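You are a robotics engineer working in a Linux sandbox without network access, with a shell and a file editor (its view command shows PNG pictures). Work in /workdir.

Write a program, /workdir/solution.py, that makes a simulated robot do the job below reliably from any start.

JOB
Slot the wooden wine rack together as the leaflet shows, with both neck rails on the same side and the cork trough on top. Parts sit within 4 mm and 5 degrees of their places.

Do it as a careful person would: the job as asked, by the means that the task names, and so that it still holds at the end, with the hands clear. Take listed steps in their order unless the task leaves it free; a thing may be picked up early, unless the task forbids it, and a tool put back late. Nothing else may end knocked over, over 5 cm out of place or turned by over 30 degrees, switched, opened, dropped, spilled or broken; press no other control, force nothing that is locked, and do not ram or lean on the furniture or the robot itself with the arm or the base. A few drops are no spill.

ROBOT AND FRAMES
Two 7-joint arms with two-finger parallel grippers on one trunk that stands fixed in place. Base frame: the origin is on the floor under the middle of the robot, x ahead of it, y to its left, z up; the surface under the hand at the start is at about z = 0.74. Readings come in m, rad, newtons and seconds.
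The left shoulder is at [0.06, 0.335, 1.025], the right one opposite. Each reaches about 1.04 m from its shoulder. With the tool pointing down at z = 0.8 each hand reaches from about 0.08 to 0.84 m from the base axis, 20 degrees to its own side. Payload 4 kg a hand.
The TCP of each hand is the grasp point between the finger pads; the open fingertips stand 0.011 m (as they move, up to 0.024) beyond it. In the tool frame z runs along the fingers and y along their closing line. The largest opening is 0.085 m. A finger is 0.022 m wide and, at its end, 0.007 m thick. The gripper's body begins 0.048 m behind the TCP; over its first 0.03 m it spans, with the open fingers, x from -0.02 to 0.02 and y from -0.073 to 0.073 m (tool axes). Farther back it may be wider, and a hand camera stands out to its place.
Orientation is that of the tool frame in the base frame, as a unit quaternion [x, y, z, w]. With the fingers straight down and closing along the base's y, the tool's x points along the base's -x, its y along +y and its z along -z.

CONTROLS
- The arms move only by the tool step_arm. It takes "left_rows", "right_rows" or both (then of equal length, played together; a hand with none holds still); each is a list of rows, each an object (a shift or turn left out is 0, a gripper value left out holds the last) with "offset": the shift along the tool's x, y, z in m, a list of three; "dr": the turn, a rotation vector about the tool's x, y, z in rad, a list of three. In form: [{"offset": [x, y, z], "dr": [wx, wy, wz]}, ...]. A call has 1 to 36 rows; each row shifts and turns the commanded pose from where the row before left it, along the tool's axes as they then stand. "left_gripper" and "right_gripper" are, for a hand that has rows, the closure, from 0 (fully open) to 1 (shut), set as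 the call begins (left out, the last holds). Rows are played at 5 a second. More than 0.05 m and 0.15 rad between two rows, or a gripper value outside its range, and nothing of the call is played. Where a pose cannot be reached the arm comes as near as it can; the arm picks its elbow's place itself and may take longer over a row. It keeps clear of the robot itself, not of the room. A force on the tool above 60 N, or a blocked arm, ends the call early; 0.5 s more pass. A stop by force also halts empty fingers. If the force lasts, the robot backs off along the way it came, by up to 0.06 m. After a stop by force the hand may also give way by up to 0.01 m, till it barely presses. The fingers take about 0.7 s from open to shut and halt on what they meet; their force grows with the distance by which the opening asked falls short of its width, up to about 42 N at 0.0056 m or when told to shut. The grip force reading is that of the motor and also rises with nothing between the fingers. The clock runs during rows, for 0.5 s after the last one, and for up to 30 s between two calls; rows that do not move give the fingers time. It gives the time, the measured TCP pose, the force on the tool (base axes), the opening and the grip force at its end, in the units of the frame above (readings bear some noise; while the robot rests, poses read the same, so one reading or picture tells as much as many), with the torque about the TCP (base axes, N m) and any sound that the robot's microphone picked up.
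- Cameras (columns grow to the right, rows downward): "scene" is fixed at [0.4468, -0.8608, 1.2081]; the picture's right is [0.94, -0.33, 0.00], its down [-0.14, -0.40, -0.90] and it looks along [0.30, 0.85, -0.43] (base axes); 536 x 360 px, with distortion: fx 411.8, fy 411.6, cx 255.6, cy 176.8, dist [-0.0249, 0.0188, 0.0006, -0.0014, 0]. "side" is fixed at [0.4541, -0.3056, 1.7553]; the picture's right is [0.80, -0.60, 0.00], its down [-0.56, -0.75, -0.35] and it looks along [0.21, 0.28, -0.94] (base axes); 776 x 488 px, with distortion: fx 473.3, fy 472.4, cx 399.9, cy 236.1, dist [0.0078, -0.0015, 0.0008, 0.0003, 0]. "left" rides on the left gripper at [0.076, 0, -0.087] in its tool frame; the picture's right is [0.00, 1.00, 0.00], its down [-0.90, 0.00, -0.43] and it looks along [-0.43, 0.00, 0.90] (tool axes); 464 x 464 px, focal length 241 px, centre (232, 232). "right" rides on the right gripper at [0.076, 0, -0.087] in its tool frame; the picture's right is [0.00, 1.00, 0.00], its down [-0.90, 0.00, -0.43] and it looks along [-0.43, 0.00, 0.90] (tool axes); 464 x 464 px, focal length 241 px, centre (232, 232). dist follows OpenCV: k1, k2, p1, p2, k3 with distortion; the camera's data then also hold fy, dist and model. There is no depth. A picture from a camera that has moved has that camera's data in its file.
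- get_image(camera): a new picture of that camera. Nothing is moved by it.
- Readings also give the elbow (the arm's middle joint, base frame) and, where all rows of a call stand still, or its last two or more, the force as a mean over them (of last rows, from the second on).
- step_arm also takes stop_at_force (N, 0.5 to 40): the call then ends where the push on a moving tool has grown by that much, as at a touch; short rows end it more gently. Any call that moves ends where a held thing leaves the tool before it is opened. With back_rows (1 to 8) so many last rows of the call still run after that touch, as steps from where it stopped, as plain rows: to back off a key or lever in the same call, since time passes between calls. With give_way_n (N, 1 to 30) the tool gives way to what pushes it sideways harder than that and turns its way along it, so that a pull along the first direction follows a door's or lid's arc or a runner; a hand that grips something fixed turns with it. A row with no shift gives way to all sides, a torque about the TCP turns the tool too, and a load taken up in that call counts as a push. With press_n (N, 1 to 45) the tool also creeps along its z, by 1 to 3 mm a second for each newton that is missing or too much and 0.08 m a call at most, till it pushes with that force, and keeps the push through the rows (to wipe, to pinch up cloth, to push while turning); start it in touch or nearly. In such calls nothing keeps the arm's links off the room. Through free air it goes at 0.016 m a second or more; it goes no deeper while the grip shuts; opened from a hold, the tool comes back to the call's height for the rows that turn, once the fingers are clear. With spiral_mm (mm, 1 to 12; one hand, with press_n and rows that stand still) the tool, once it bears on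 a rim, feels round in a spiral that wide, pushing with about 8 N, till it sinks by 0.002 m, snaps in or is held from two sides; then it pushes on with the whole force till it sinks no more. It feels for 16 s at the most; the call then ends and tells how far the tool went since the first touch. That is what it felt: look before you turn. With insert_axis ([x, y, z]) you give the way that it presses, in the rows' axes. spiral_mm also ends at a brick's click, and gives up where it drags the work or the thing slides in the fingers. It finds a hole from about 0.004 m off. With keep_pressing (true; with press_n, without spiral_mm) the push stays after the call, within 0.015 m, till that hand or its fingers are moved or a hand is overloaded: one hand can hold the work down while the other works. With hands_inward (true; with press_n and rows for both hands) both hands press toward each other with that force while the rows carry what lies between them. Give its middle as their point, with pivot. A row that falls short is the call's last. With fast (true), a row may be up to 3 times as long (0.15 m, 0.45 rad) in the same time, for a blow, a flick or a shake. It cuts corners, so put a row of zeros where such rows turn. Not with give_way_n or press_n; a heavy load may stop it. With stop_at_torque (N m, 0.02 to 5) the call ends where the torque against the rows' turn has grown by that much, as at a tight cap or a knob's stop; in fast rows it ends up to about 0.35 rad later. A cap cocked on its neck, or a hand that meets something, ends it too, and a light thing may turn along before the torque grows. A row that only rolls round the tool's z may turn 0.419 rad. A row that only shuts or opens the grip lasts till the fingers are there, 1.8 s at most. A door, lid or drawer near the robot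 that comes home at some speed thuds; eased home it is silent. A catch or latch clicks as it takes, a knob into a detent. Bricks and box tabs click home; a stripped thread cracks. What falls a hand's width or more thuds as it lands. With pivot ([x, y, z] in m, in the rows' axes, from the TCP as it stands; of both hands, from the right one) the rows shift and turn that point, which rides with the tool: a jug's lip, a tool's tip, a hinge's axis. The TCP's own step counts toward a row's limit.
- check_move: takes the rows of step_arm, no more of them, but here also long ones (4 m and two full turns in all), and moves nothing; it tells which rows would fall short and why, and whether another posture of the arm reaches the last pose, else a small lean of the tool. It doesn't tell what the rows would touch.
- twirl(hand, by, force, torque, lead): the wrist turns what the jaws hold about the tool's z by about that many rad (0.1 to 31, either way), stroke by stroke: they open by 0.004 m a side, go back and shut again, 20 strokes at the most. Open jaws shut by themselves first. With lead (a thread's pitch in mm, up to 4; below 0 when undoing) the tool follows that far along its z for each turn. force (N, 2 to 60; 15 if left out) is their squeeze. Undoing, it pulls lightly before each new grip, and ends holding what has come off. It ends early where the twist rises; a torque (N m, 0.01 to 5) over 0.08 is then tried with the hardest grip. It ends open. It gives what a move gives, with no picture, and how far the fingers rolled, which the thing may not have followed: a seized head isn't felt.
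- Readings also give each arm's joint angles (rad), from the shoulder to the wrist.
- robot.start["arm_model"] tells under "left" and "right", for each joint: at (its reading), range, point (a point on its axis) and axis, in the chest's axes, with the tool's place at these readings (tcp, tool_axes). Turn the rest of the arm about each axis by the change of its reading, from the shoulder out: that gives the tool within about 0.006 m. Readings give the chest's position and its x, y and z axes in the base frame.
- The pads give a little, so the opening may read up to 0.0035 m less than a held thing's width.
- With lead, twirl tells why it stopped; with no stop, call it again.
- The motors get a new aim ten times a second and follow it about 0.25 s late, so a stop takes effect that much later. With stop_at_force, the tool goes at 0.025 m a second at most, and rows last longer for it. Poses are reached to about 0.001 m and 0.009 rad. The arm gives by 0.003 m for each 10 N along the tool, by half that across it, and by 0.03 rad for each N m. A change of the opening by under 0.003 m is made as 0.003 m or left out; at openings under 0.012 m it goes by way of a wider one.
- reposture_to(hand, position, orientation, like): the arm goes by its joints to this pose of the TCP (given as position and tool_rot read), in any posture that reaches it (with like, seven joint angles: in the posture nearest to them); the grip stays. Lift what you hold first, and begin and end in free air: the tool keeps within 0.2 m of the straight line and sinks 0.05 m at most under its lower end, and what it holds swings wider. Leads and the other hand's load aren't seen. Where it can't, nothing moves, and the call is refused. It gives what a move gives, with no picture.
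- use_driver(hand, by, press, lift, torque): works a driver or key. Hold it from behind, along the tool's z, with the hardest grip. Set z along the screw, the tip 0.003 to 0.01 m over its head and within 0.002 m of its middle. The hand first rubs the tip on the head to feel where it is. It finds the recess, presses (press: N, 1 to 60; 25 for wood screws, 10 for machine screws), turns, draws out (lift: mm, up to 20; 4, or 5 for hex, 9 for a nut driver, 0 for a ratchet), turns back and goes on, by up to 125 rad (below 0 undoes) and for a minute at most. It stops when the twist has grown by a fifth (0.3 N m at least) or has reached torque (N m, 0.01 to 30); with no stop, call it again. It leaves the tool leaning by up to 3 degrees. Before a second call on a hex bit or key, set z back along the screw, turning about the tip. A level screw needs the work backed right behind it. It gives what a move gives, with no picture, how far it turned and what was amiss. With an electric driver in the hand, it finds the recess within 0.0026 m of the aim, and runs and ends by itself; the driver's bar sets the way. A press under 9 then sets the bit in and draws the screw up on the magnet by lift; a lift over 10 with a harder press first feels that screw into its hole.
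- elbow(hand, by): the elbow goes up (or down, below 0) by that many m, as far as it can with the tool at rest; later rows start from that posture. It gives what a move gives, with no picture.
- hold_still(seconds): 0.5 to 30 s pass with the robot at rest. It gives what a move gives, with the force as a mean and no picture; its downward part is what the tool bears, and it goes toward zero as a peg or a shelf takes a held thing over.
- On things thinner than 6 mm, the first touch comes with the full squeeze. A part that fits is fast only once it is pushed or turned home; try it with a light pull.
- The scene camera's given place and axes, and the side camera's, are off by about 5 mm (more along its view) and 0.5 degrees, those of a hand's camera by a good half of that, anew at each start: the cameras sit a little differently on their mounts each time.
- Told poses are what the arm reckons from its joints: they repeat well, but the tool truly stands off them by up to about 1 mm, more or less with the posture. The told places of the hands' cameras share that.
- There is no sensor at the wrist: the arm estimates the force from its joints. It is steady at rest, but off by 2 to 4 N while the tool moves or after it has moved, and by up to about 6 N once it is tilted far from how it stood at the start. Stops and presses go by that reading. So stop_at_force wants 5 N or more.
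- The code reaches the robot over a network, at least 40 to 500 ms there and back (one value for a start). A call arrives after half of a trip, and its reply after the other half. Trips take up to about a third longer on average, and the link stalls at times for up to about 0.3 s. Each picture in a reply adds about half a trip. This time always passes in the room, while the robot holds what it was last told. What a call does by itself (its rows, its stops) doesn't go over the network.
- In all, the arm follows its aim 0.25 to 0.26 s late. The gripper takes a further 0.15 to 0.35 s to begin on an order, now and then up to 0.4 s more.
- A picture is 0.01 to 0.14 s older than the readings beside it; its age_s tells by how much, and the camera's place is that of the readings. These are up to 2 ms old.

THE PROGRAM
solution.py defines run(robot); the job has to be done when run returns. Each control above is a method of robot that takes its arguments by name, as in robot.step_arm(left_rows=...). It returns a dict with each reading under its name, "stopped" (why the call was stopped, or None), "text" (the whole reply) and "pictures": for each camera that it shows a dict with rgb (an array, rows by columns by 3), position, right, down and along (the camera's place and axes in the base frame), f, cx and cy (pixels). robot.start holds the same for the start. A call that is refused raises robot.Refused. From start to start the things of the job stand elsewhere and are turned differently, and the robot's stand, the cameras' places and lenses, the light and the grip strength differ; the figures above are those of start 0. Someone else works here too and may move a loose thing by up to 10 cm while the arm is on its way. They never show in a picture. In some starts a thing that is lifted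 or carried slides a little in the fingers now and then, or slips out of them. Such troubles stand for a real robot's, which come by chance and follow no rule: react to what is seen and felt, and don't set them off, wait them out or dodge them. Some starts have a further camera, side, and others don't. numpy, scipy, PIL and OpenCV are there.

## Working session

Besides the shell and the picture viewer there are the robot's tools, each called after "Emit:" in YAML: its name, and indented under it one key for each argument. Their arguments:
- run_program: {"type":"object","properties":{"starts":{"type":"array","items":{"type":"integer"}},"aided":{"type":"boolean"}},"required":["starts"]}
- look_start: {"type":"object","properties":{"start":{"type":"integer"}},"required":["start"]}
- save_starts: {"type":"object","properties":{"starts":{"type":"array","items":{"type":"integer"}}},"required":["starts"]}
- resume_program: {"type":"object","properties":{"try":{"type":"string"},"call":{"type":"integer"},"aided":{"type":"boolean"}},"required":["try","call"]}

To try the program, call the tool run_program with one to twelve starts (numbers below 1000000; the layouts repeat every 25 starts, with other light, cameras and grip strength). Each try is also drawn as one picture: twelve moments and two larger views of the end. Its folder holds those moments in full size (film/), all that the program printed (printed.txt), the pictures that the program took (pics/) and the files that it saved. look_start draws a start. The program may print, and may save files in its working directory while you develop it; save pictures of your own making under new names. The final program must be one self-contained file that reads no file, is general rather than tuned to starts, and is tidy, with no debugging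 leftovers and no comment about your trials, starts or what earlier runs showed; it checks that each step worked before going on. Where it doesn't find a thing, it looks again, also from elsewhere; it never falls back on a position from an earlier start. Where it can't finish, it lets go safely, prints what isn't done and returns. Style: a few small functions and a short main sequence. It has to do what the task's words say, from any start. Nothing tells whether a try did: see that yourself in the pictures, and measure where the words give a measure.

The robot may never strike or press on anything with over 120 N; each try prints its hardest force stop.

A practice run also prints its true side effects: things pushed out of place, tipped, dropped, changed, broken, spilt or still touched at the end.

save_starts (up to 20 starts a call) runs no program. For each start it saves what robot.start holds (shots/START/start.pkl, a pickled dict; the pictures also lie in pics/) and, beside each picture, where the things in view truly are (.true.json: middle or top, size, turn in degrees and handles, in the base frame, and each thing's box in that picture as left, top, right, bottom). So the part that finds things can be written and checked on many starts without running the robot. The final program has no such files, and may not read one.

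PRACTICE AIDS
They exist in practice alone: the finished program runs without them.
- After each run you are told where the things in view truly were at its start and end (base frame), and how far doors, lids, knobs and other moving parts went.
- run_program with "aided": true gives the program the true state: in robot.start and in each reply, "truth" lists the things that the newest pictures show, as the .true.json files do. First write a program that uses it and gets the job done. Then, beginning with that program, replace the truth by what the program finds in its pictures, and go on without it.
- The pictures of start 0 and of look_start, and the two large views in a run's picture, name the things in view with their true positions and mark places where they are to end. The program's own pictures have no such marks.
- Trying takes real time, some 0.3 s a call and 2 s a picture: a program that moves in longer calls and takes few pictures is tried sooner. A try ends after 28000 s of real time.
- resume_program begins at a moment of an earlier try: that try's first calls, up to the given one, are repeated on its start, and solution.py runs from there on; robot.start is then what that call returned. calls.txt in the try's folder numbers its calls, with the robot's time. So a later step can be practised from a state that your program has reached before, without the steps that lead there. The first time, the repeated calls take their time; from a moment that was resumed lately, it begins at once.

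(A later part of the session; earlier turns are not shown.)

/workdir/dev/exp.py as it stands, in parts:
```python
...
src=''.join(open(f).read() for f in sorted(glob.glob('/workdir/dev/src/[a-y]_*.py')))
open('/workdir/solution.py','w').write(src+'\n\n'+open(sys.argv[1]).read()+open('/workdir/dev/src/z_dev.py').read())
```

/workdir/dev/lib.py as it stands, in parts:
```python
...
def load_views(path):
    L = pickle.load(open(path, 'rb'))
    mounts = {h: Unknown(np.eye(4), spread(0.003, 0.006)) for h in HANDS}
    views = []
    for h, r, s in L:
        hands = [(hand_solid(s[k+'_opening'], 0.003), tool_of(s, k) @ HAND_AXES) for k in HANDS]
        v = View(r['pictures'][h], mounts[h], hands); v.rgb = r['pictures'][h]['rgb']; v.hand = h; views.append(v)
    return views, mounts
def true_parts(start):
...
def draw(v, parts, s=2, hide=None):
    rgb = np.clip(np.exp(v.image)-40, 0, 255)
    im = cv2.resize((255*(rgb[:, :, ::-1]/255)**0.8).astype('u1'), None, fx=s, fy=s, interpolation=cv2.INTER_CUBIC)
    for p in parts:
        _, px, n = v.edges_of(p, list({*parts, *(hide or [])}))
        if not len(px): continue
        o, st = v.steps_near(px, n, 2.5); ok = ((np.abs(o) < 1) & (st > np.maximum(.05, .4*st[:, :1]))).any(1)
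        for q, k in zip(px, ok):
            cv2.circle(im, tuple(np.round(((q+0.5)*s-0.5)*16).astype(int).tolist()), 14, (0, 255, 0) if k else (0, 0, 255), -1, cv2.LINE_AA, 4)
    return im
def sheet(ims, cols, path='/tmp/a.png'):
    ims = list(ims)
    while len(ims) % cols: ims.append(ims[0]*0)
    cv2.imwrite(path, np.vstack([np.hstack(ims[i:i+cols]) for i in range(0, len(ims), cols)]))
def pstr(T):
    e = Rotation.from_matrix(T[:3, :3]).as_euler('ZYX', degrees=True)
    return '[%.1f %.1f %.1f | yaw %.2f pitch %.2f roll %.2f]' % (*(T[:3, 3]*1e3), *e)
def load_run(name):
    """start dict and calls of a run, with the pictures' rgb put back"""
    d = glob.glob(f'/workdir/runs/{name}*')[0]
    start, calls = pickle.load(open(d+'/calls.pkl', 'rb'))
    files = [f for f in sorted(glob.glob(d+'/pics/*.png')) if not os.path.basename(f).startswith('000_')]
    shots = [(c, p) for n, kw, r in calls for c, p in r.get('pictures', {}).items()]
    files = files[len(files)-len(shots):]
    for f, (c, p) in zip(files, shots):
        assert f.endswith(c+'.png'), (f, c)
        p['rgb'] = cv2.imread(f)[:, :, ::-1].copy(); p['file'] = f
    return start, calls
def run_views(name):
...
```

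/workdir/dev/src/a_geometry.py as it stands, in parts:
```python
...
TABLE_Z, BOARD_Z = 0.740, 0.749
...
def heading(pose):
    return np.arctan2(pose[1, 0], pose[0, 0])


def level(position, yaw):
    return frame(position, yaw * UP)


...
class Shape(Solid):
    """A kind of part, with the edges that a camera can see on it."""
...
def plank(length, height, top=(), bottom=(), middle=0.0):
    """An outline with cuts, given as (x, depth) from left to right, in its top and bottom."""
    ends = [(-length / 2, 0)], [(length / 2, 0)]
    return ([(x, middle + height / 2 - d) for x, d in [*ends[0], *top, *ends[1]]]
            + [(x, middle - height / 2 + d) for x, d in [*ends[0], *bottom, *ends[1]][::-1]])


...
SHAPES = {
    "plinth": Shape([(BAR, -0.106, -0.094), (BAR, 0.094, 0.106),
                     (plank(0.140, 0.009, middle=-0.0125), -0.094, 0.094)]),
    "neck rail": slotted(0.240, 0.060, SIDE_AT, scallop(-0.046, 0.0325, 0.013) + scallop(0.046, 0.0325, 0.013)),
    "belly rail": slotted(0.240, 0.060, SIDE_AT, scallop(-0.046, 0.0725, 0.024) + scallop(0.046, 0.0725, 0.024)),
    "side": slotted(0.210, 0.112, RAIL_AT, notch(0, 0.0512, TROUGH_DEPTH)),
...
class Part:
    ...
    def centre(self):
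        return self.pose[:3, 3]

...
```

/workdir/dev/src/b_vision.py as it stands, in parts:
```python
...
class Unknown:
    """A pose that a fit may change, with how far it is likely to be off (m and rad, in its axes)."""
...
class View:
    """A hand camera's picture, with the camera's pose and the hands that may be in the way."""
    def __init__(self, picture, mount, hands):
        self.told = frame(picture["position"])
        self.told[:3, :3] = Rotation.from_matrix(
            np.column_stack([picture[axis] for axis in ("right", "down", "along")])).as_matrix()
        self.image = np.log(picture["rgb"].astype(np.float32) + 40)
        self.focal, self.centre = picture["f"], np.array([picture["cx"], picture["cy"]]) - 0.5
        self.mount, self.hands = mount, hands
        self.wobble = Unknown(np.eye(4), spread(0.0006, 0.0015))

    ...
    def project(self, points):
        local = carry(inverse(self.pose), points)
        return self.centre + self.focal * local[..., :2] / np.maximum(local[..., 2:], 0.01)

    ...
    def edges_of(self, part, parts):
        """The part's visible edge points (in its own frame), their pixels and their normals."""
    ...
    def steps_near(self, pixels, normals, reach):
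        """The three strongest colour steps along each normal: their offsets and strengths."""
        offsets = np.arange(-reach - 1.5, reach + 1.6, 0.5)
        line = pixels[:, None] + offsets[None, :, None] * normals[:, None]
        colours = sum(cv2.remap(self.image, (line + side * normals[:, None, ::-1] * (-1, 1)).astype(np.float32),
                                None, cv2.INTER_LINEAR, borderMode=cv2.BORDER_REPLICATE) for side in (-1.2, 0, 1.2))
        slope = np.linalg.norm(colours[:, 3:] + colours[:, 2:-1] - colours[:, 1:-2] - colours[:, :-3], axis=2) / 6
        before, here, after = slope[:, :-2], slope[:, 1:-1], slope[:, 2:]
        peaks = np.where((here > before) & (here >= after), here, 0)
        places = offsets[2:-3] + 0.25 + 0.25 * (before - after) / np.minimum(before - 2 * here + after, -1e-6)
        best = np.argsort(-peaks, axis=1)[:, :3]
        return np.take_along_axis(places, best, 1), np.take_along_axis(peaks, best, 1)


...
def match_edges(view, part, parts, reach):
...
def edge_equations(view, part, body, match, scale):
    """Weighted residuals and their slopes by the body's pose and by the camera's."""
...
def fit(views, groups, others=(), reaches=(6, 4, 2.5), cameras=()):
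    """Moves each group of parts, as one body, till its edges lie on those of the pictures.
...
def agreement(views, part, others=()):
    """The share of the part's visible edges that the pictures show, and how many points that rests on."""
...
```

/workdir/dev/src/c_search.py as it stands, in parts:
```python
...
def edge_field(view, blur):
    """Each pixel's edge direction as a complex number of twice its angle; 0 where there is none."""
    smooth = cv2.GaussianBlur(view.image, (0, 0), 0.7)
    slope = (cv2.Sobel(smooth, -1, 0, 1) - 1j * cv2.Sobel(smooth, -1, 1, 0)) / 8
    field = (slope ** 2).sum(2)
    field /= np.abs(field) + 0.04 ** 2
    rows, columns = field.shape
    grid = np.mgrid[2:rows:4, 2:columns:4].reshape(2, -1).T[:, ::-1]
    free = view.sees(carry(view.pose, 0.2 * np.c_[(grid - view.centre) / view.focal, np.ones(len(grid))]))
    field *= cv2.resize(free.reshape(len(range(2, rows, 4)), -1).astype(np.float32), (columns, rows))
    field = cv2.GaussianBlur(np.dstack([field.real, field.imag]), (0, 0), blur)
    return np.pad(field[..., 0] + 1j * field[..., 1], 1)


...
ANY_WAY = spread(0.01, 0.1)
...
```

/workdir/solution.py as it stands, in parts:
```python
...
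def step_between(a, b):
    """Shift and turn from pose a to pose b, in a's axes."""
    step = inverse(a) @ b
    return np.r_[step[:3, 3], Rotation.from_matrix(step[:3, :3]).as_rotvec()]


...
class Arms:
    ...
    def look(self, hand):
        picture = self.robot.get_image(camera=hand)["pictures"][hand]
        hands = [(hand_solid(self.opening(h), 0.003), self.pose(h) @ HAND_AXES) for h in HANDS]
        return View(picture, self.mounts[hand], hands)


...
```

```bash
cd /workdir; grep '^#' runs/009_start7/log.txt | cut -c1-230 | tail -48; grep -B8 -A3 "left the tool" runs/009_start13/log.txt | cut -c1-200
```

```text
#42 measure neck rail [714.2 -69.0 816.7|-30.1 0.1 0.0] 0.94(176)/0.85(293) plinth [672.1 -142.4 765.6|59.8 0.3 -0.0] 0.96(253)/0.82(402) held=[0.1, -0.1, 0.3, 1.9, 1.0, -0.1]
#42 above off=[-0.5, -0.6, 28.4, 5.1, 2.0, 1.2]
#45 measure neck rail [714.7 -68.8 788.8|-30.1 -0.3 -0.5] 0.95(163)/0.82(270) plinth [671.6 -142.7 766.4|59.8 -0.2 -0.0] 0.85(231)/0.81(365) held=[-0.4, -0.4, -1.0, -3.8, -1.8, -0.8]
#45 down off=[0.1, 0.7, -0.9, -11.7, -5.5, 1.0]
#49 seated neck rail [713.7 -69.4 788.9|-30.1 -0.1 0.1] 0.91(243)/0.87(344) plinth [671.6 -143.0 766.3|59.9 -0.2 -0.1] 0.90(418)/0.83(365) off=[-0.3, -0.1, -0.7, -3.0, 0.6, -0.6]
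#53 confirm belly rail [678.6 150.0 779.3|0.0 -0.0 0.2] 0.96(194)
#59 measure belly rail [628.4 -215.9 834.5|-30.0 -0.3 1.2] 0.93(189)/0.84(315) plinth [672.2 -143.2 766.6|60.2 -0.9 0.1] 0.93(269)/0.74(282) held=[0.3, 0.5, 0.1, 18.6, -3.4, 2.8]
#62 measure belly rail [629.0 -216.8 816.2|-30.0 0.2 0.9] 0.94(189)/0.71(301) plinth [671.5 -143.6 767.3|60.3 -1.0 0.6] 0.78(254)/0.73(304) held=[-0.4, -0.4, 0.2, 1.5, 0.4, -2.0]
#62 above off=[-1.3, 1.2, 27.3, -1.8, -7.7, -5.9]
#65 measure belly rail [629.9 -217.9 789.3|-29.8 -0.2 1.0] 0.96(186)/0.83(252) plinth [671.8 -144.1 767.0|60.3 -0.4 0.5] 0.88(214)/0.80(209) held=[0.6, -0.1, -0.6, -1.3, -5.2, 0.4]
#65 down off=[-0.0, 0.3, -0.1, 10.8, -12.2, -1.5]
#69 seated belly rail [629.3 -217.5 789.2|-29.9 -0.1 0.8] 0.97(270)/0.87(335) plinth [672.0 -142.9 767.1|60.0 -0.2 0.1] 0.82(380)/0.75(239) off=[0.3, -0.8, -0.5, 9.1, -4.1, 1.5]
#74 confirm side [678.8 -315.8 805.0|0.7 -0.2 0.3] 0.69(157)
#80 measure side [758.6 -193.6 897.7|59.7 -0.4 -0.4] 0.92(108)/0.91(270) plinth [671.6 -143.6 766.5|60.0 -0.0 -0.3] 0.97(185)/0.98(501) held=[0.1, -0.8, 0.2, -11.1, 1.7, -7.8]
#83 measure side [757.6 -192.0 879.6|60.1 -0.4 -0.3] 0.90(110)/0.89(269) plinth [671.2 -143.1 765.9|60.0 0.0 -0.3] 0.97(188)/0.97(504) held=[-0.0, 0.3, 0.6, 2.1, -1.0, -0.1]
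#83 above off=[0.8, 0.3, 28.1, -0.0, -7.6, 2.5]
#86 measure side [757.7 -192.8 851.4|60.0 -0.2 -0.5] 0.91(108)/0.88(237) plinth [671.3 -143.1 766.0|60.1 -0.0 -0.3] 0.95(195)/0.93(444) held=[0.3, 0.2, -0.6, -1.7, -4.8, -2.7]
#86 down off=[0.1, -0.3, -0.2, -2.9, -3.2, -1.2]
#90 seated side [757.8 -193.4 851.9|60.1 -0.1 -0.5] 0.88(156)/0.91(374) plinth [671.4 -143.5 766.3|60.0 0.1 -0.5] 0.93(169)/0.92(442) off=[-0.1, -0.5, -0.2, 0.2, -3.1, 1.9]
#94 confirm side [678.7 -363.5 805.6|0.0 0.0 0.1] 0.77(167)
#100 measure side [584.8 -93.1 897.0|59.6 -0.3 -0.6] 0.82(109)/0.90(278) plinth [671.2 -143.8 766.5|60.0 -0.1 -0.1] 0.88(166)/0.99(239) held=[-0.1, -0.6, 1.0, -4.2, -2.7, -2.9]
#103 measure side [584.9 -93.9 878.8|60.0 -0.3 -0.3] 0.83(109)/0.91(278) plinth [671.1 -144.0 766.4|60.1 -0.2 -0.1] 0.80(165)/0.97(246) held=[-0.2, 0.0, -0.8, -0.5, 0.5, -2.6]
#103 above off=[0.8, -0.6, 27.6, -2.5, -1.9, -2.2]
#106 measure side [584.8 -94.5 852.0|59.9 -0.1 -0.4] 0.88(109)/0.89(253) plinth [671.5 -144.1 766.7|60.0 -0.1 -0.1] 0.68(170)/0.93(267) held=[0.1, 0.1, 0.5, -2.0, -0.8, 0.3]
#106 down off=[-0.2, -0.4, 0.5, -4.1, 0.8, -1.4]
#110 seated side [584.7 -94.6 851.7|59.9 -0.2 -0.3] 0.88(163)/0.92(361) plinth [671.3 -143.8 766.5|60.0 -0.1 -0.1] 0.83(162)/0.94(224) off=[-0.6, -0.6, 0.5, -2.9, -1.6, -0.5]
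#114 confirm neck rail [678.6 89.8 779.2|0.1 -0.0 0.6] 0.98(168)
#120 measure neck rail [713.1 -70.2 960.7|-30.0 -0.4 0.9] 0.99(123)/0.82(268) plinth [671.8 -143.0 766.2|60.0 0.0 -0.4] 0.87(132)/0.61(397) held=[-0.2, 0.1, 1.3, 9.4, 1.2, 0.5]
#123 measure neck rail [713.1 -69.8 940.6|-30.0 -0.2 0.1] 0.97(123)/0.79(269) plinth [671.9 -143.1 766.1|60.0 0.0 -0.3] 0.89(141)/0.61(392) held=[0.1, 0.2, -0.5, 0.8, 0.4, -0.7]
#123 above off=[0.1, -1.0, 27.5, 1.7, 2.0, 0.5]
#126 measure neck rail [714.0 -69.7 913.5|-29.9 -0.1 0.6] 0.95(154)/0.82(235) plinth [671.8 -143.3 765.9|59.9 -0.0 -0.3] 0.99(154)/0.65(369) held=[0.3, 0.1, -0.6, 6.2, -3.6, -0.5]
#126 down off=[0.4, -0.0, 0.6, 9.4, 3.0, 2.7]
#130 seated neck rail [713.6 -70.0 913.3|-30.0 -0.1 0.7] 0.98(226)/0.82(346) plinth [671.9 -143.4 765.6|59.9 -0.1 -0.3] 0.94(139)/0.63(355) off=[0.2, -0.3, 0.6, 10.7, 4.4, 1.3]
#133 confirm belly rail [678.6 209.8 779.2|0.0 -0.1 0.2] 0.95(186)
#139 measure belly rail [627.3 -216.7 958.1|-30.1 -0.4 0.1] 0.91(128)/0.79(273) plinth [672.2 -143.0 766.3|60.0 -0.3 -0.2] 0.81(160)/0.53(217) held=[0.4, -0.3, 0.5, -1.5, 5.3, -1.8]
#142 measure belly rail [627.3 -217.2 940.4|-30.1 -0.4 0.7] 0.95(128)/0.72(272) plinth [671.9 -143.2 766.3|60.0 -0.2 -0.3] 0.84(171)/0.55(183) held=[-0.4, 0.0, 0.2, 3.1, -0.2, 1.9]
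#142 above off=[-0.8, -0.7, 27.3, 9.4, -2.7, -2.2]
#145 measure belly rail [628.1 -217.2 914.4|-30.2 0.2 0.2] 0.97(128)/0.75(240) plinth [672.0 -142.9 766.6|59.8 -0.2 -0.4] 0.83(190)/0.60(152) held=[0.4, -0.1, 0.4, 1.2, 7.1, -2.3]
#145 down off=[0.5, -0.8, 1.1, 0.1, 11.3, -0.1]
#149 seated belly rail [628.8 -216.8 913.3|-30.0 -0.0 0.8] 0.95(254)/0.80(369) plinth [672.3 -142.7 766.4|59.9 -0.2 -0.3] 0.89(231)/0.61(165) off=[0.2, -0.4, 0.3, 9.7, 4.6, 1.1]
#153 confirm side [679.0 -411.6 805.1|-0.0 -0.1 -0.2] 0.82(164)
#159 measure side [758.0 -193.2 1022.6|60.0 -0.5 -0.6] 0.84(114)/0.91(277) plinth [672.0 -143.7 766.1|60.0 -0.1 -0.4] 0.75(136)/0.96(264) held=[0.5, -0.6, 0.7, -3.1, 0.9, -0.0]
#162 measure side [756.9 -194.2 1003.4|60.0 -0.5 -0.5] 0.83(112)/0.90(277) plinth [671.7 -143.3 765.6|59.9 -0.2 -0.3] 0.80(143)/0.95(261) held=[-0.3, 0.2, 0.3, 0.8, -1.4, 1.8]
#162 above off=[-0.7, -0.5, 28.1, -2.6, -5.3, 1.5]
#165 measure side [757.1 -192.9 975.9|59.8 -0.1 -0.0] 0.88(112)/0.88(253) plinth [671.6 -143.2 765.6|60.0 -0.1 -0.6] 0.91(114)/0.97(216) held=[0.2, 0.6, -0.2, 3.7, -0.3, -3.1]
#165 down off=[-0.1, -0.8, 0.1, 9.4, -0.4, -3.1]
#169 seated side [757.0 -193.4 976.2|59.6 -0.0 -0.4] 0.86(158)/0.91(370) plinth [671.8 -143.7 764.4|60.0 -0.1 -0.4] 0.89(111)/0.97(212) off=[0.0, 0.1, 1.7, 1.0, 1.3, -6.3]
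#174 confirm side [679.0 -460.9 805.0|0.8 -0.0 -0.5] 0.59(163)
  87 t143 step r n4 [806.5 -117.0 955.6|59.8 -39.5 180.0] F[1.4, 1.0, 1.0] o27.5 g0 e[0.42, -0.4, 1.23] 
#89 seated side [808.8 -115.4 851.2|60.0 -0.0 -0.3] 0.96(173)/0.90(375) plinth [721.9 -65.7 766.1|60.2 0.2 0.0] 1.00(147)/0.93(441) off=[-0.4, -0.1, 0.1, -5.5, -4.8, -3.6]
  90 t147 step r n10 [723.5 -288.3 916.6|0.3 -30.1 179.7] F[1.7, 2.3, 1.6] o27.5 g0 e[0.31, -0.32, 1.36] 
  91 t149 step l n6 [460.3 16.1 952.3|-9.9 -49.9 -180.0] F[-0.3, -0.5, 0.4] o85.3 g0 e[0.0, 0.09, 1.37] 
#92 confirm side [728.5 -288.2 805.1|0.1 -0.0 -0.5] 0.95(223)
  93 t150 step r n3 [723.7 -288.3 881.7|0.3 -30.0 179.7] F[0.9, 2.2, 2.3] o27.5 g0 e[0.33, -0.32, 1.35] 
  94 t153 step r n8 [723.1 -287.8 847.0|0.5 -30.0 179.6] F[1.2, 0.5, 2.0] o27.5 g0 e[0.35, -0.32, 1.33] 
  95 t154 step r n1 [723.1 -287.5 846.9|0.2 -30.0 179.8] F[0.5, 1.1, 1.7] o12.0 g23 e[0.35, -0.32, 1.33] 
  96 t156 step r n22 [723.6 -287.8 951.3|0.4 -29.9 179.5] F[0.9, 1.6, 1.0] o0.0 g18 e[0.3, -0.33, 1.37] stopped in row 5 (right hand): the held thing left the tool; the commanded pose is now the measu
```

```bash
cd /workdir; tail -4 runs/009_start13/log.txt | cut -c1-300; grep -c . runs/009_start13/log.txt; grep " o1[0-9]\.[0-9] g" runs/009_start13/log.txt | awk '{print $(NF-3)}' | sort | uniq -c;  python3 -c "
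import cv2,numpy as np,glob
f=sorted(glob.glob('runs/009_start13/pics/*.png'))[-3:]; print(f)
a=[cv2.imread(x) for x in f]
a=[cv2.resize(i,None,fx=700/i.shape[0],fy=700/i.shape[0],interpolation=cv2.INTER_CUBIC) for i in a[1:]]
cv2.imwrite('/tmp/a.png',np.hstack(a))
"
```

```text
  93 t150 step r n3 [723.7 -288.3 881.7|0.3 -30.0 179.7] F[0.9, 2.2, 2.3] o27.5 g0 e[0.33, -0.32, 1.35] 
  94 t153 step r n8 [723.1 -287.8 847.0|0.5 -30.0 179.6] F[1.2, 0.5, 2.0] o27.5 g0 e[0.35, -0.32, 1.33] 
  95 t154 step r n1 [723.1 -287.5 846.9|0.2 -30.0 179.8] F[0.5, 1.1, 1.7] o12.0 g23 e[0.35, -0.32, 1.33] 
  96 t156 step r n22 [723.6 -287.8 951.3|0.4 -29.9 179.5] F[0.9, 1.6, 1.0] o0.0 g18 e[0.3, -0.33, 1.37] stopped in row 5 (right hand): the held thing left the tool; the commanded pose is now the measured one
83
      7 g22
      9 g23
['runs/009_start13/pics/119_left.png', 'runs/009_start13/pics/120_right.png', 'runs/009_start13/pics/121_scene.png']
```

View /tmp/a.png

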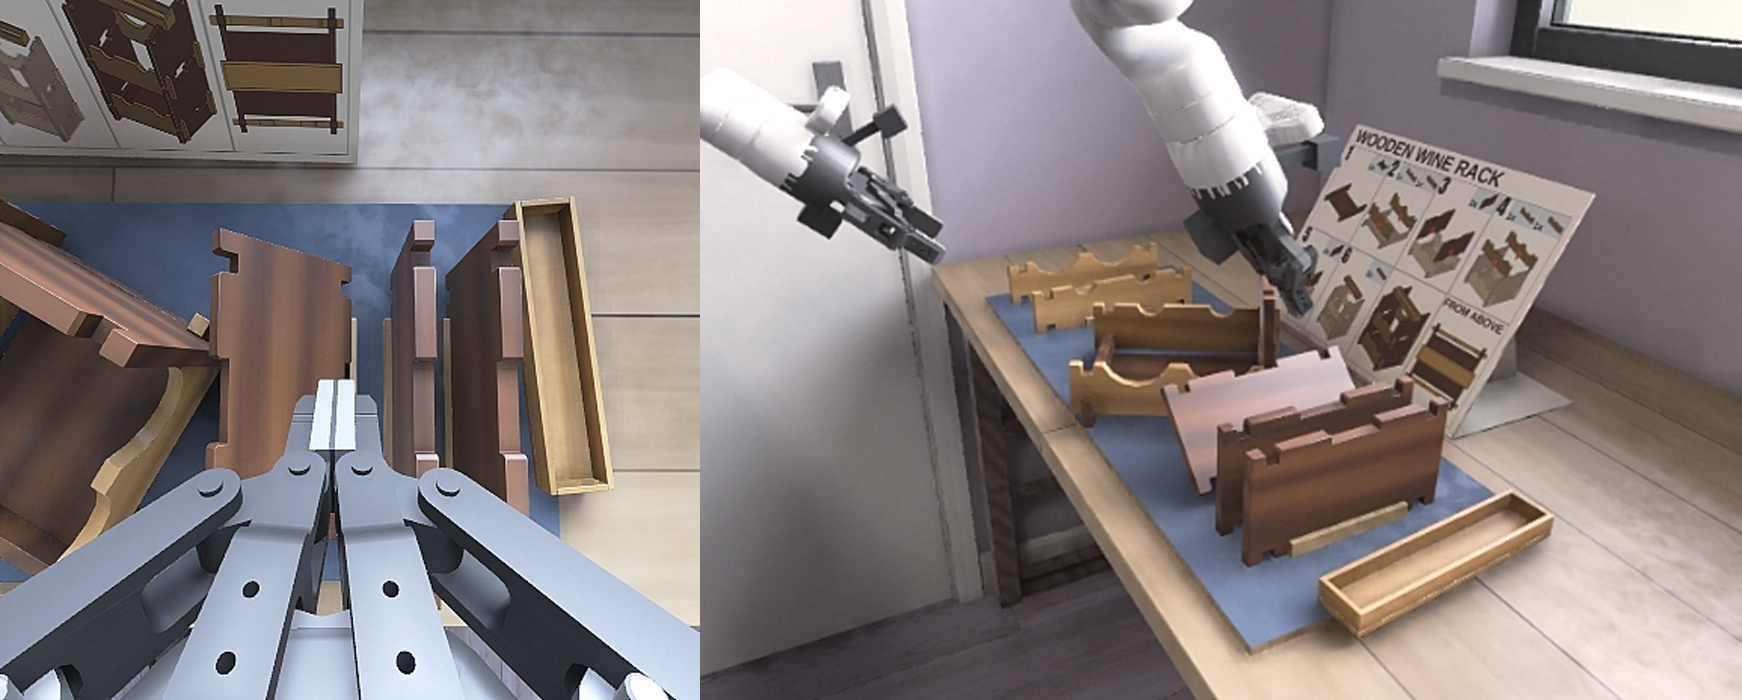

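```bash
cd /workdir
cat > dev/replay.py <<'E'
exec(open('/workdir/dev/lib.py').read())
class Stop(BaseException): pass
class Replay:
    class Refused(Exception): pass
    def __init__(self, name):
        self.start, self.calls = load_run(name); self.i = 0
    def __getattr__(self, name):
        def call(**kw):
            if self.i >= len(self.calls): raise Stop('end')
            n, k, r = self.calls[self.i]; self.i += 1
            if n != name or (n == 'get_image' and k != kw): raise Stop(f'diverged at {self.i}: {name} vs {n}')
            if 'refused' in r: raise self.Refused(r['refused'])
            return r
        return call
def replay(name, hook=None, current=False, until=10**9):
    d = glob.glob(f'/workdir/runs/{name}*')[0]
    src = ''.join(open(f).read() for f in sorted(glob.glob('/workdir/dev/src/*.py'))) if current else open(d+'/solution.py').read()
    G = {}; exec(compile(src, 'sol', 'exec'), G); log = G['LOG']
    def LOG(tag, parts=(), views=(), others=(), **kw):
        log(tag, parts, views, others, **kw)
        if hook: hook(tag, len(G['_calls']), parts, views, others)
        if len(G['_calls']) >= until: raise Stop('until')
    G['LOG'] = LOG
    J = G['Job']; init = J.__init__
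    def keep(self, *a): G['job'] = self; init(self, *a)
    J.__init__ = keep
    try: G['run'](Replay(name))
    except Stop as e: print('stop:', e)
    return G
E
cat > /tmp/r.py <<'E'
exec(open('/workdir/dev/replay.py').read())
ims=[]
def hook(tag,n,parts,views,others):
    if n==142 and tag=='measure': ims.append(draw(views[1],parts,2,others))
    if n==174: ims.append(draw(views[0],others,2,others))
G=replay('009_start7',hook); sheet(ims,2)
print({h:step_between(np.eye(4),m.pose)*1e3 for h,m in G['job'].arms.mounts.items()})
E
python3 /tmp/r.py
```

```text
Not done: the side isn't where it was
real 14 cpu 15
{'left': array([-3.57,  0.7 ,  4.87,  1.27, -3.97, -0.65]), 'right': array([-1.66,  0.48, -3.23, -0.66,  0.23,  4.76])}
```

View /tmp/a.png

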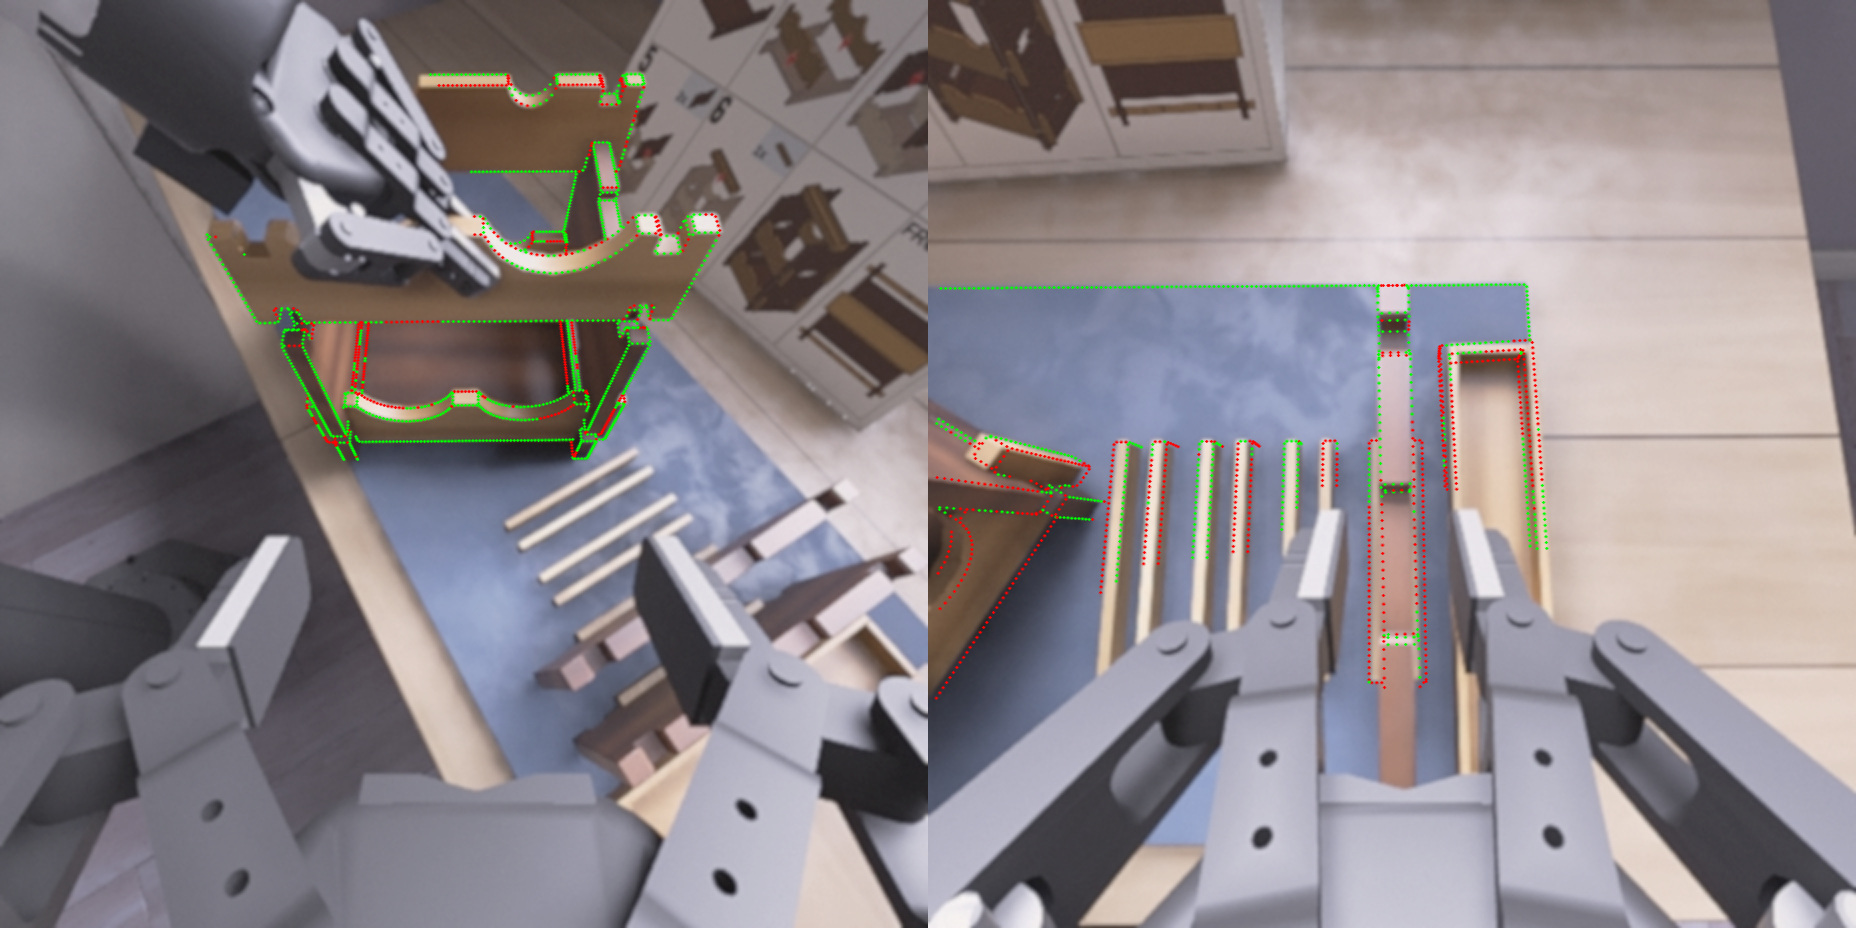

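```bash
cd /workdir; cat > /tmp/g.py <<'E'
exec(open('/workdir/dev/lib.py').read())
def make(gamma):
    def steps_near(self, pixels, normals, reach):
        offsets = np.arange(-reach - 1.5, reach + 1.6, 0.5)
        line = pixels[:, None] + offsets[None, :, None] * normals[:, None]
        im = self.lin
        colours = sum(cv2.remap(im, (line + side * normals[:, None, ::-1] * (-1, 1)).astype(np.float32),
                                None, cv2.INTER_LINEAR, borderMode=cv2.BORDER_REPLICATE) for side in (-1.2, 0, 1.2))/3
        slope = np.linalg.norm(colours[:, 3:] + colours[:, 2:-1] - colours[:, 1:-2] - colours[:, :-3], axis=2) / 2
        before, here, after = slope[:, :-2], slope[:, 1:-1], slope[:, 2:]
        peaks = np.where((here > before) & (here >= after), here, 0)
        if gamma: peaks = peaks / (gamma*(colours[:, 2:-3]+colours[:,3:-2]).mean(2)/2)
        places = offsets[2:-3] + 0.25 + 0.25 * (before - after) / np.minimum(before - 2 * here + after, -1e-6)
        best = np.argsort(-peaks, axis=1)[:, :3]
        return np.take_along_axis(places, best, 1), np.take_along_axis(peaks, best, 1)
    return steps_near
for st in (0,31,7,33,13,14,17,44,49):
  out='%3d'%st
  for gamma in (0,1,2):
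    View.steps_near=make(gamma)
    views,mounts=load_views(glob.glob(f'runs/00[45]_start{st}/log.pkl')[0])
    for v in views: v.lin=v.image if gamma==0 else np.exp(gamma*(v.image-5))
    parts=true_parts(st); true=[p.centre.copy() for p in parts]
    cams=[v.wobble for v in views]+list(mounts.values())
    fit(views,[([p],ANY_WAY if p.kind=='trough' else [0.003, 0.003, 0.001, 0.003, 0.003, 0.02]) for p in parts],reaches=(8,6,4,2.5),cameras=cams)
    res=[]
    for v in views:
        for p in parts:
            m=match_edges(v,p,parts,2.5)
            if m:
                b=Unknown(p.pose,ANY_WAY); e,w,_,_=edge_equations(v,p,b,m,1.5); res+=list(np.abs(e[w>0.2]))
    err=np.array([p.centre-t for p,t in zip(parts,true) if p.kind!='trough'])*1e3
    out+=' | g%d ag %.3f med %.3f err %s'%(gamma,np.mean([agreement(views,p,parts)[0] for p in parts]),np.median(res),np.round(err.mean(0),1))
  print(out,flush=True)
E
python3 /tmp/g.py
```

```text
  0 | g0 ag 0.865 med 0.236 err [-0.1  0.2 -0. ] | g1 ag 0.862 med 0.195 err [-0.1  0.2  0. ] | g2 ag 0.860 med 0.176 err [-0.1  0.2  0. ]
 31 | g0 ag 0.849 med 0.213 err [-0.2  0.4  0. ] | g1 ag 0.854 med 0.197 err [-0.2  0.4  0. ] | g2 ag 0.855 med 0.196 err [-0.2  0.4  0. ]
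  7 | g0 ag 0.830 med 0.244 err [ 0.3 -0.4  0. ] | g1 ag 0.843 med 0.199 err [ 0.4 -0.4  0. ] | g2 ag 0.852 med 0.170 err [ 0.5 -0.3  0. ]
 33 | g0 ag 0.823 med 0.267 err [-0.2 -0.6 -0.1] | g1 ag 0.831 med 0.223 err [-0.2 -0.6 -0.1] | g2 ag 0.835 med 0.197 err [-0.2 -0.6 -0.1]
 13 | g0 ag 0.890 med 0.190 err [ 0.5 -0.4  0.1] | g1 ag 0.890 med 0.174 err [ 0.5 -0.4  0.1] | g2 ag 0.892 med 0.172 err [ 0.5 -0.5  0.1]
 14 | g0 ag 0.860 med 0.284 err [ 0.7 -0.4 -0. ] | g1 ag 0.861 med 0.218 err [ 0.7 -0.4 -0. ] | g2 ag 0.865 med 0.181 err [ 0.7 -0.4  0. ]
 17 | g0 ag 0.851 med 0.252 err [ 0.2  0.  -0. ] | g1 ag 0.852 med 0.209 err [ 0.2  0.  -0. ] | g2 ag 0.851 med 0.191 err [ 0.2  0.  -0. ]
 44 | g0 ag 0.820 med 0.235 err [ 0.6 -0.6 -0.1] | g1 ag 0.833 med 0.196 err [ 0.7 -0.5 -0. ] | g2 ag 0.835 med 0.178 err [ 0.7 -0.5 -0. ]
 49 | g0 ag 0.888 med 0.216 err [ 0.2 -0.1 -0. ] | g1 ag 0.889 med 0.184 err [ 0.2 -0.1 -0. ] | g2 ag 0.889 med 0.166 err [ 0.2 -0.1 -0. ]
```

```bash
cd /workdir; python3 - <<'E'
p='dev/src/b_vision.py'; s=open(p).read()
s=s.replace("""        self.image = np.log(picture["rgb"].astype(np.float32) + 40)
""","""        self.image = (picture["rgb"].astype(np.float32) + 40) ** 2
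""")
s=s.replace("""        slope = np.linalg.norm(colours[:, 3:] + colours[:, 2:-1] - colours[:, 1:-2] - colours[:, :-3], axis=2) / 6
""","""        slope = np.linalg.norm(colours[:, 3:] + colours[:, 2:-1] - colours[:, 1:-2] - colours[:, :-3], axis=2)
""")
s=s.replace("""        peaks = np.where((here > before) & (here >= after), here, 0)
""","""        brightness = (colours[:, 2:-3] + colours[:, 3:-2]).mean(2)
        peaks = np.where((here > before) & (here >= after), here, 0) / (2 * brightness)
""")
open(p,'w').write(s)
p='dev/lib.py'; s=open(p).read()
s=s.replace("np.exp(v.image)-40","np.sqrt(v.image)-40"); open(p,'w').write(s)
p='dev/src/c_search.py'; s=open(p).read()
s=s.replace("cv2.GaussianBlur(view.image, (0, 0), 0.7)","cv2.GaussianBlur(np.log(view.image) / 2, (0, 0), 0.7)"); open(p,'w').write(s)
E
cat >> dev/lib.py <<'E'
def surveyed(st):
    views,mounts=load_views(glob.glob(f'/workdir/runs/00[45]_start{st}/log.pkl')[0]); parts=true_parts(st)
    fit(views,[([p],ANY_WAY if p.kind=='trough' else [0.003, 0.003, 0.001, 0.003, 0.003, 0.02]) for p in parts],reaches=(8,6,4,2.5),cameras=[v.wobble for v in views]+list(mounts.values()))
    return views,mounts,parts
def crop(v, parts, at, half=70, s=4, hide=None):
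    c=np.clip(v.project(np.array([at]))[0],half,464-half).astype(int)
    return draw(v,parts,s,hide)[(c[1]-half)*s:(c[1]+half)*s,(c[0]-half)*s:(c[0]+half)*s]
E
cat > /tmp/g.py <<'E'
exec(open('/workdir/dev/lib.py').read())
ims=[]
for st in (0,7):
    views,mounts,parts=surveyed(st); t=next(p for p in parts if p.kind=='trough')
    print(pstr(t.pose),[p.centre*1e3 for p in true_parts(st) if p.kind=='trough'],[('%.2f(%d)'%agreement([v],t,parts)) for v in views])
    vs=sorted(views,key=lambda v:-agreement([v],t,parts)[1])[:3]
    ims+=[crop(v,[t],t.centre,100,3,parts) for v in vs]
sheet(ims,3)
E
python3 /tmp/g.py
```

```text
[678.1 -401.2 761.2 | yaw -1.55 pitch -0.03 roll 0.78] [array([ 679., -401.,  761.])] ['0.00(0)', '0.61(552)', '0.00(0)', '0.88(553)', '0.00(0)', '0.00(0)', '0.00(0)', '0.87(174)', '0.00(0)', '0.00(0)', '0.00(0)', '0.00(0)', '0.00(0)']
[679.9 -516.6 761.2 | yaw -0.28 pitch 0.69 roll 0.18] [array([ 679., -516.,  761.])] ['0.00(0)', '0.66(293)', '0.00(0)', '0.85(348)', '0.00(0)', '0.00(0)', '0.00(0)', '0.00(0)']
```

View /tmp/a.png

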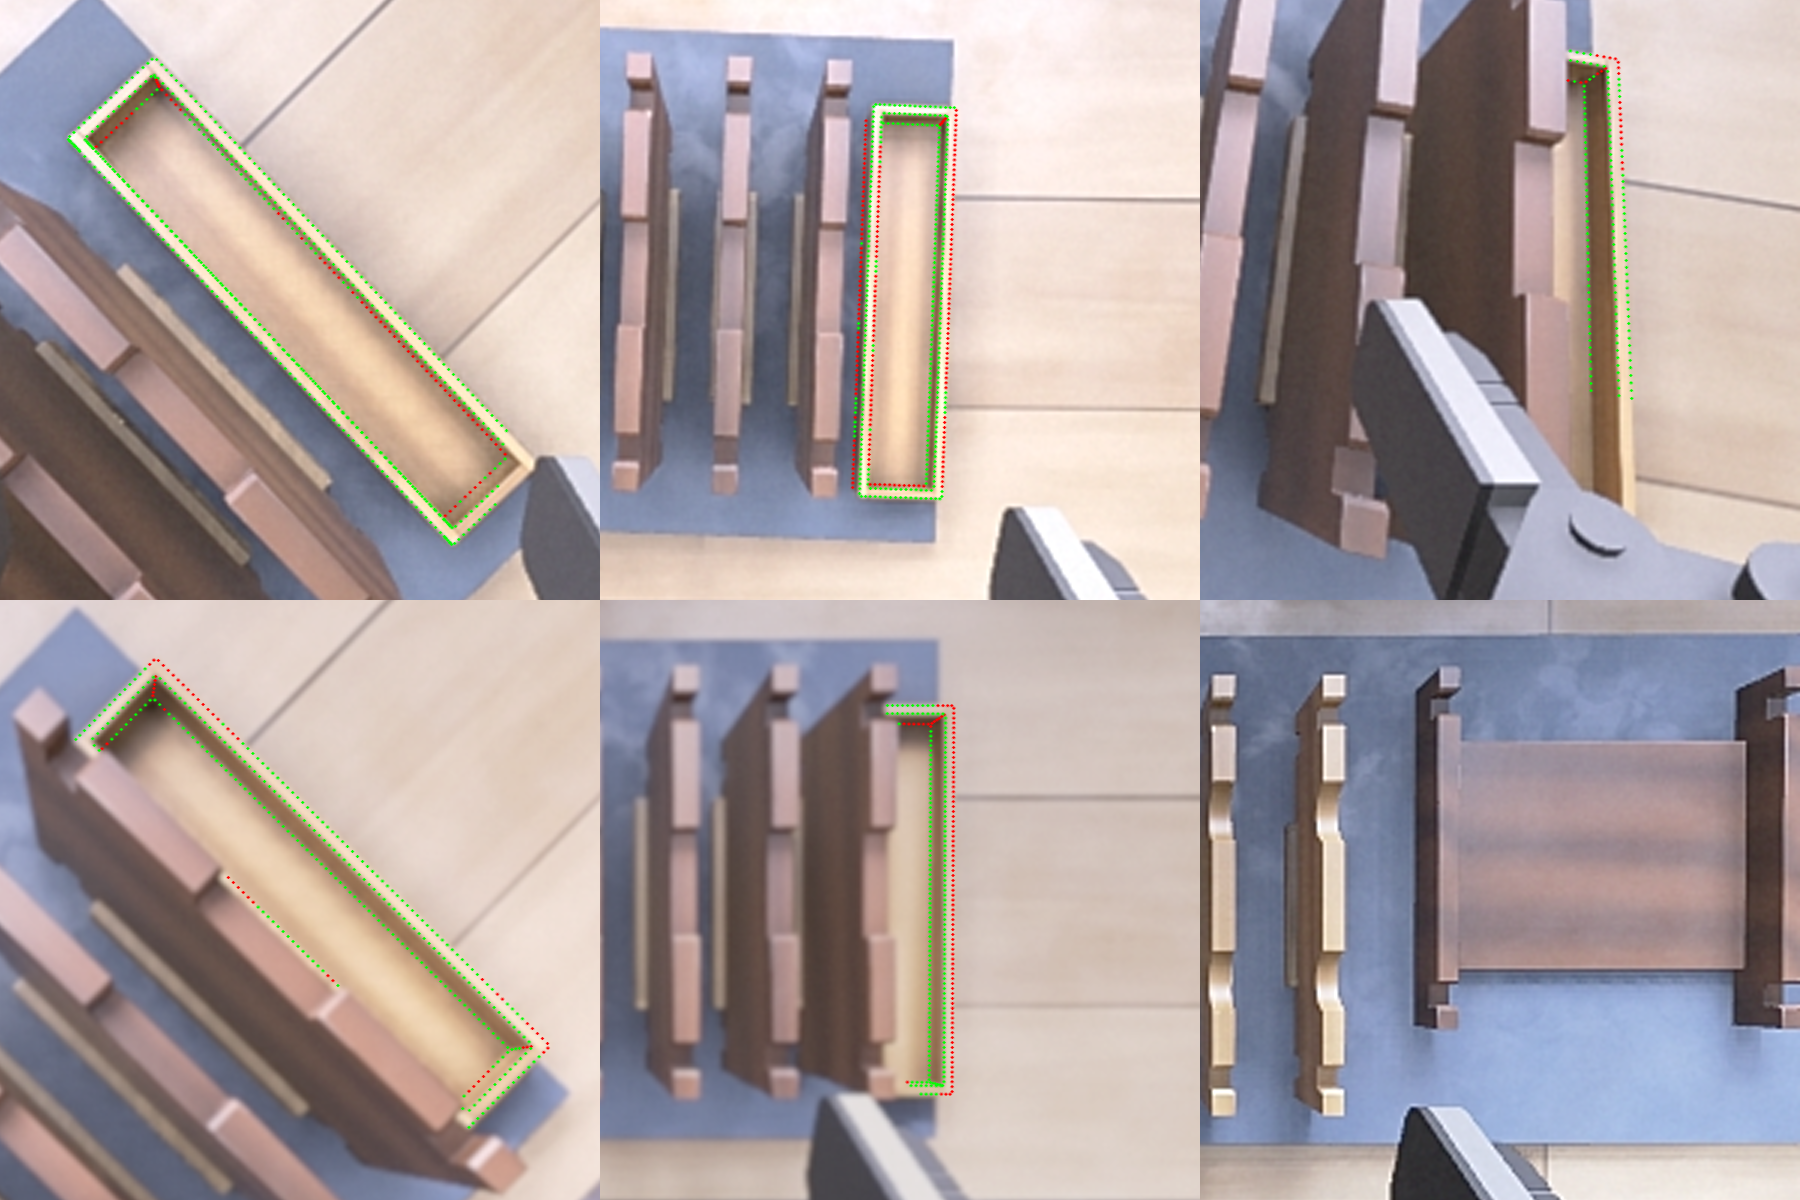

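```bash
cd /workdir; cat > /tmp/r.py <<'E'
exec(open('/workdir/dev/lib.py').read())
from scipy.optimize import minimize
data=[]
for name,st,mo in (('009_start7',7,None),('009_start13',13,None)):
    V,mounts=run_views(name); ks=sorted(V); parts=true_parts(st); views=[V[k] for k in ks[:8]]
    fit(views,[([p],ANY_WAY if p.kind=='trough' else [0.003, 0.003, 0.001, 0.003, 0.003, 0.02]) for p in parts],reaches=(8,6,4,2.5),cameras=[v.wobble for v in views]+list(mounts.values()))
    print(st,{h:step_between(np.eye(4),m.pose)*1e3 for h,m in mounts.items()})
    data.append((V,parts,views))
def holder(L,H,a,b): return Shape([(plank(L,H),-b,-a),(plank(L,H),a,b)])
def score(kind,dims,V,parts,views,later):
    SHAPES['h']=holder(*dims); tot=n=0
    src=[p for p in parts if p.kind.endswith(kind)]
    hs=[Part('h',level((*p.centre[:2],BOARD_Z+dims[1]/2),heading(p.pose))) for p in src]
    for vs,hid in ((views,parts),):
      for v in vs:
        for h in hs:
            _,px,nn=v.edges_of(h,hs+hid)
            if len(px):
                o,s=v.steps_near(px,nn,2.5); tot+=(np.exp(-(o/.6)**2)*np.clip(s/.15,0,1)).max(1).sum(); n+=len(px)
    return tot/n
for kind,d in (('rail',[.1,.012,.007,.013]),('side',[.13,.016,.007,.013])):
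    for it in range(2):
        for i,rng in ((1,np.arange(.008,.025,.002)),(3,np.arange(.011,.017,.0005)),(2,np.arange(.0062,.009,.0004)),(0,np.arange(.08,.15,.01))):
            sc=[sum(score(kind,d[:i]+[x]+d[i+1:],*D,None) for D in data) for x in rng]; d[i]=rng[np.argmax(sc)]
        print(kind,np.array(d)*1e3,max(sc)/2,flush=True)
E
time python3 /tmp/r.py
```

```text
7 {'left': array([-3.68,  0.71,  5.01,  0.8 , -4.04, -1.24]), 'right': array([-1.59,  0.76, -3.1 ,  0.33, -0.28,  4.14])}
13 {'left': array([ 0.35,  0.02, -1.27,  0.83, -3.13, -0.95]), 'right': array([ 4.46,  2.64,  4.6 , -2.8 ,  1.97,  0.56])}
rail [100.   12.    7.   12.5] 0.6490803066269633
rail [100.   12.    7.   12.5] 0.6490803066269633
side [130.   16.    7.   12.5] 0.7462656581601355
side [130.   16.    7.   12.5] 0.7462656581601355
real	0m28.834s
user	0m28.593s
sys	0m0.396s
```

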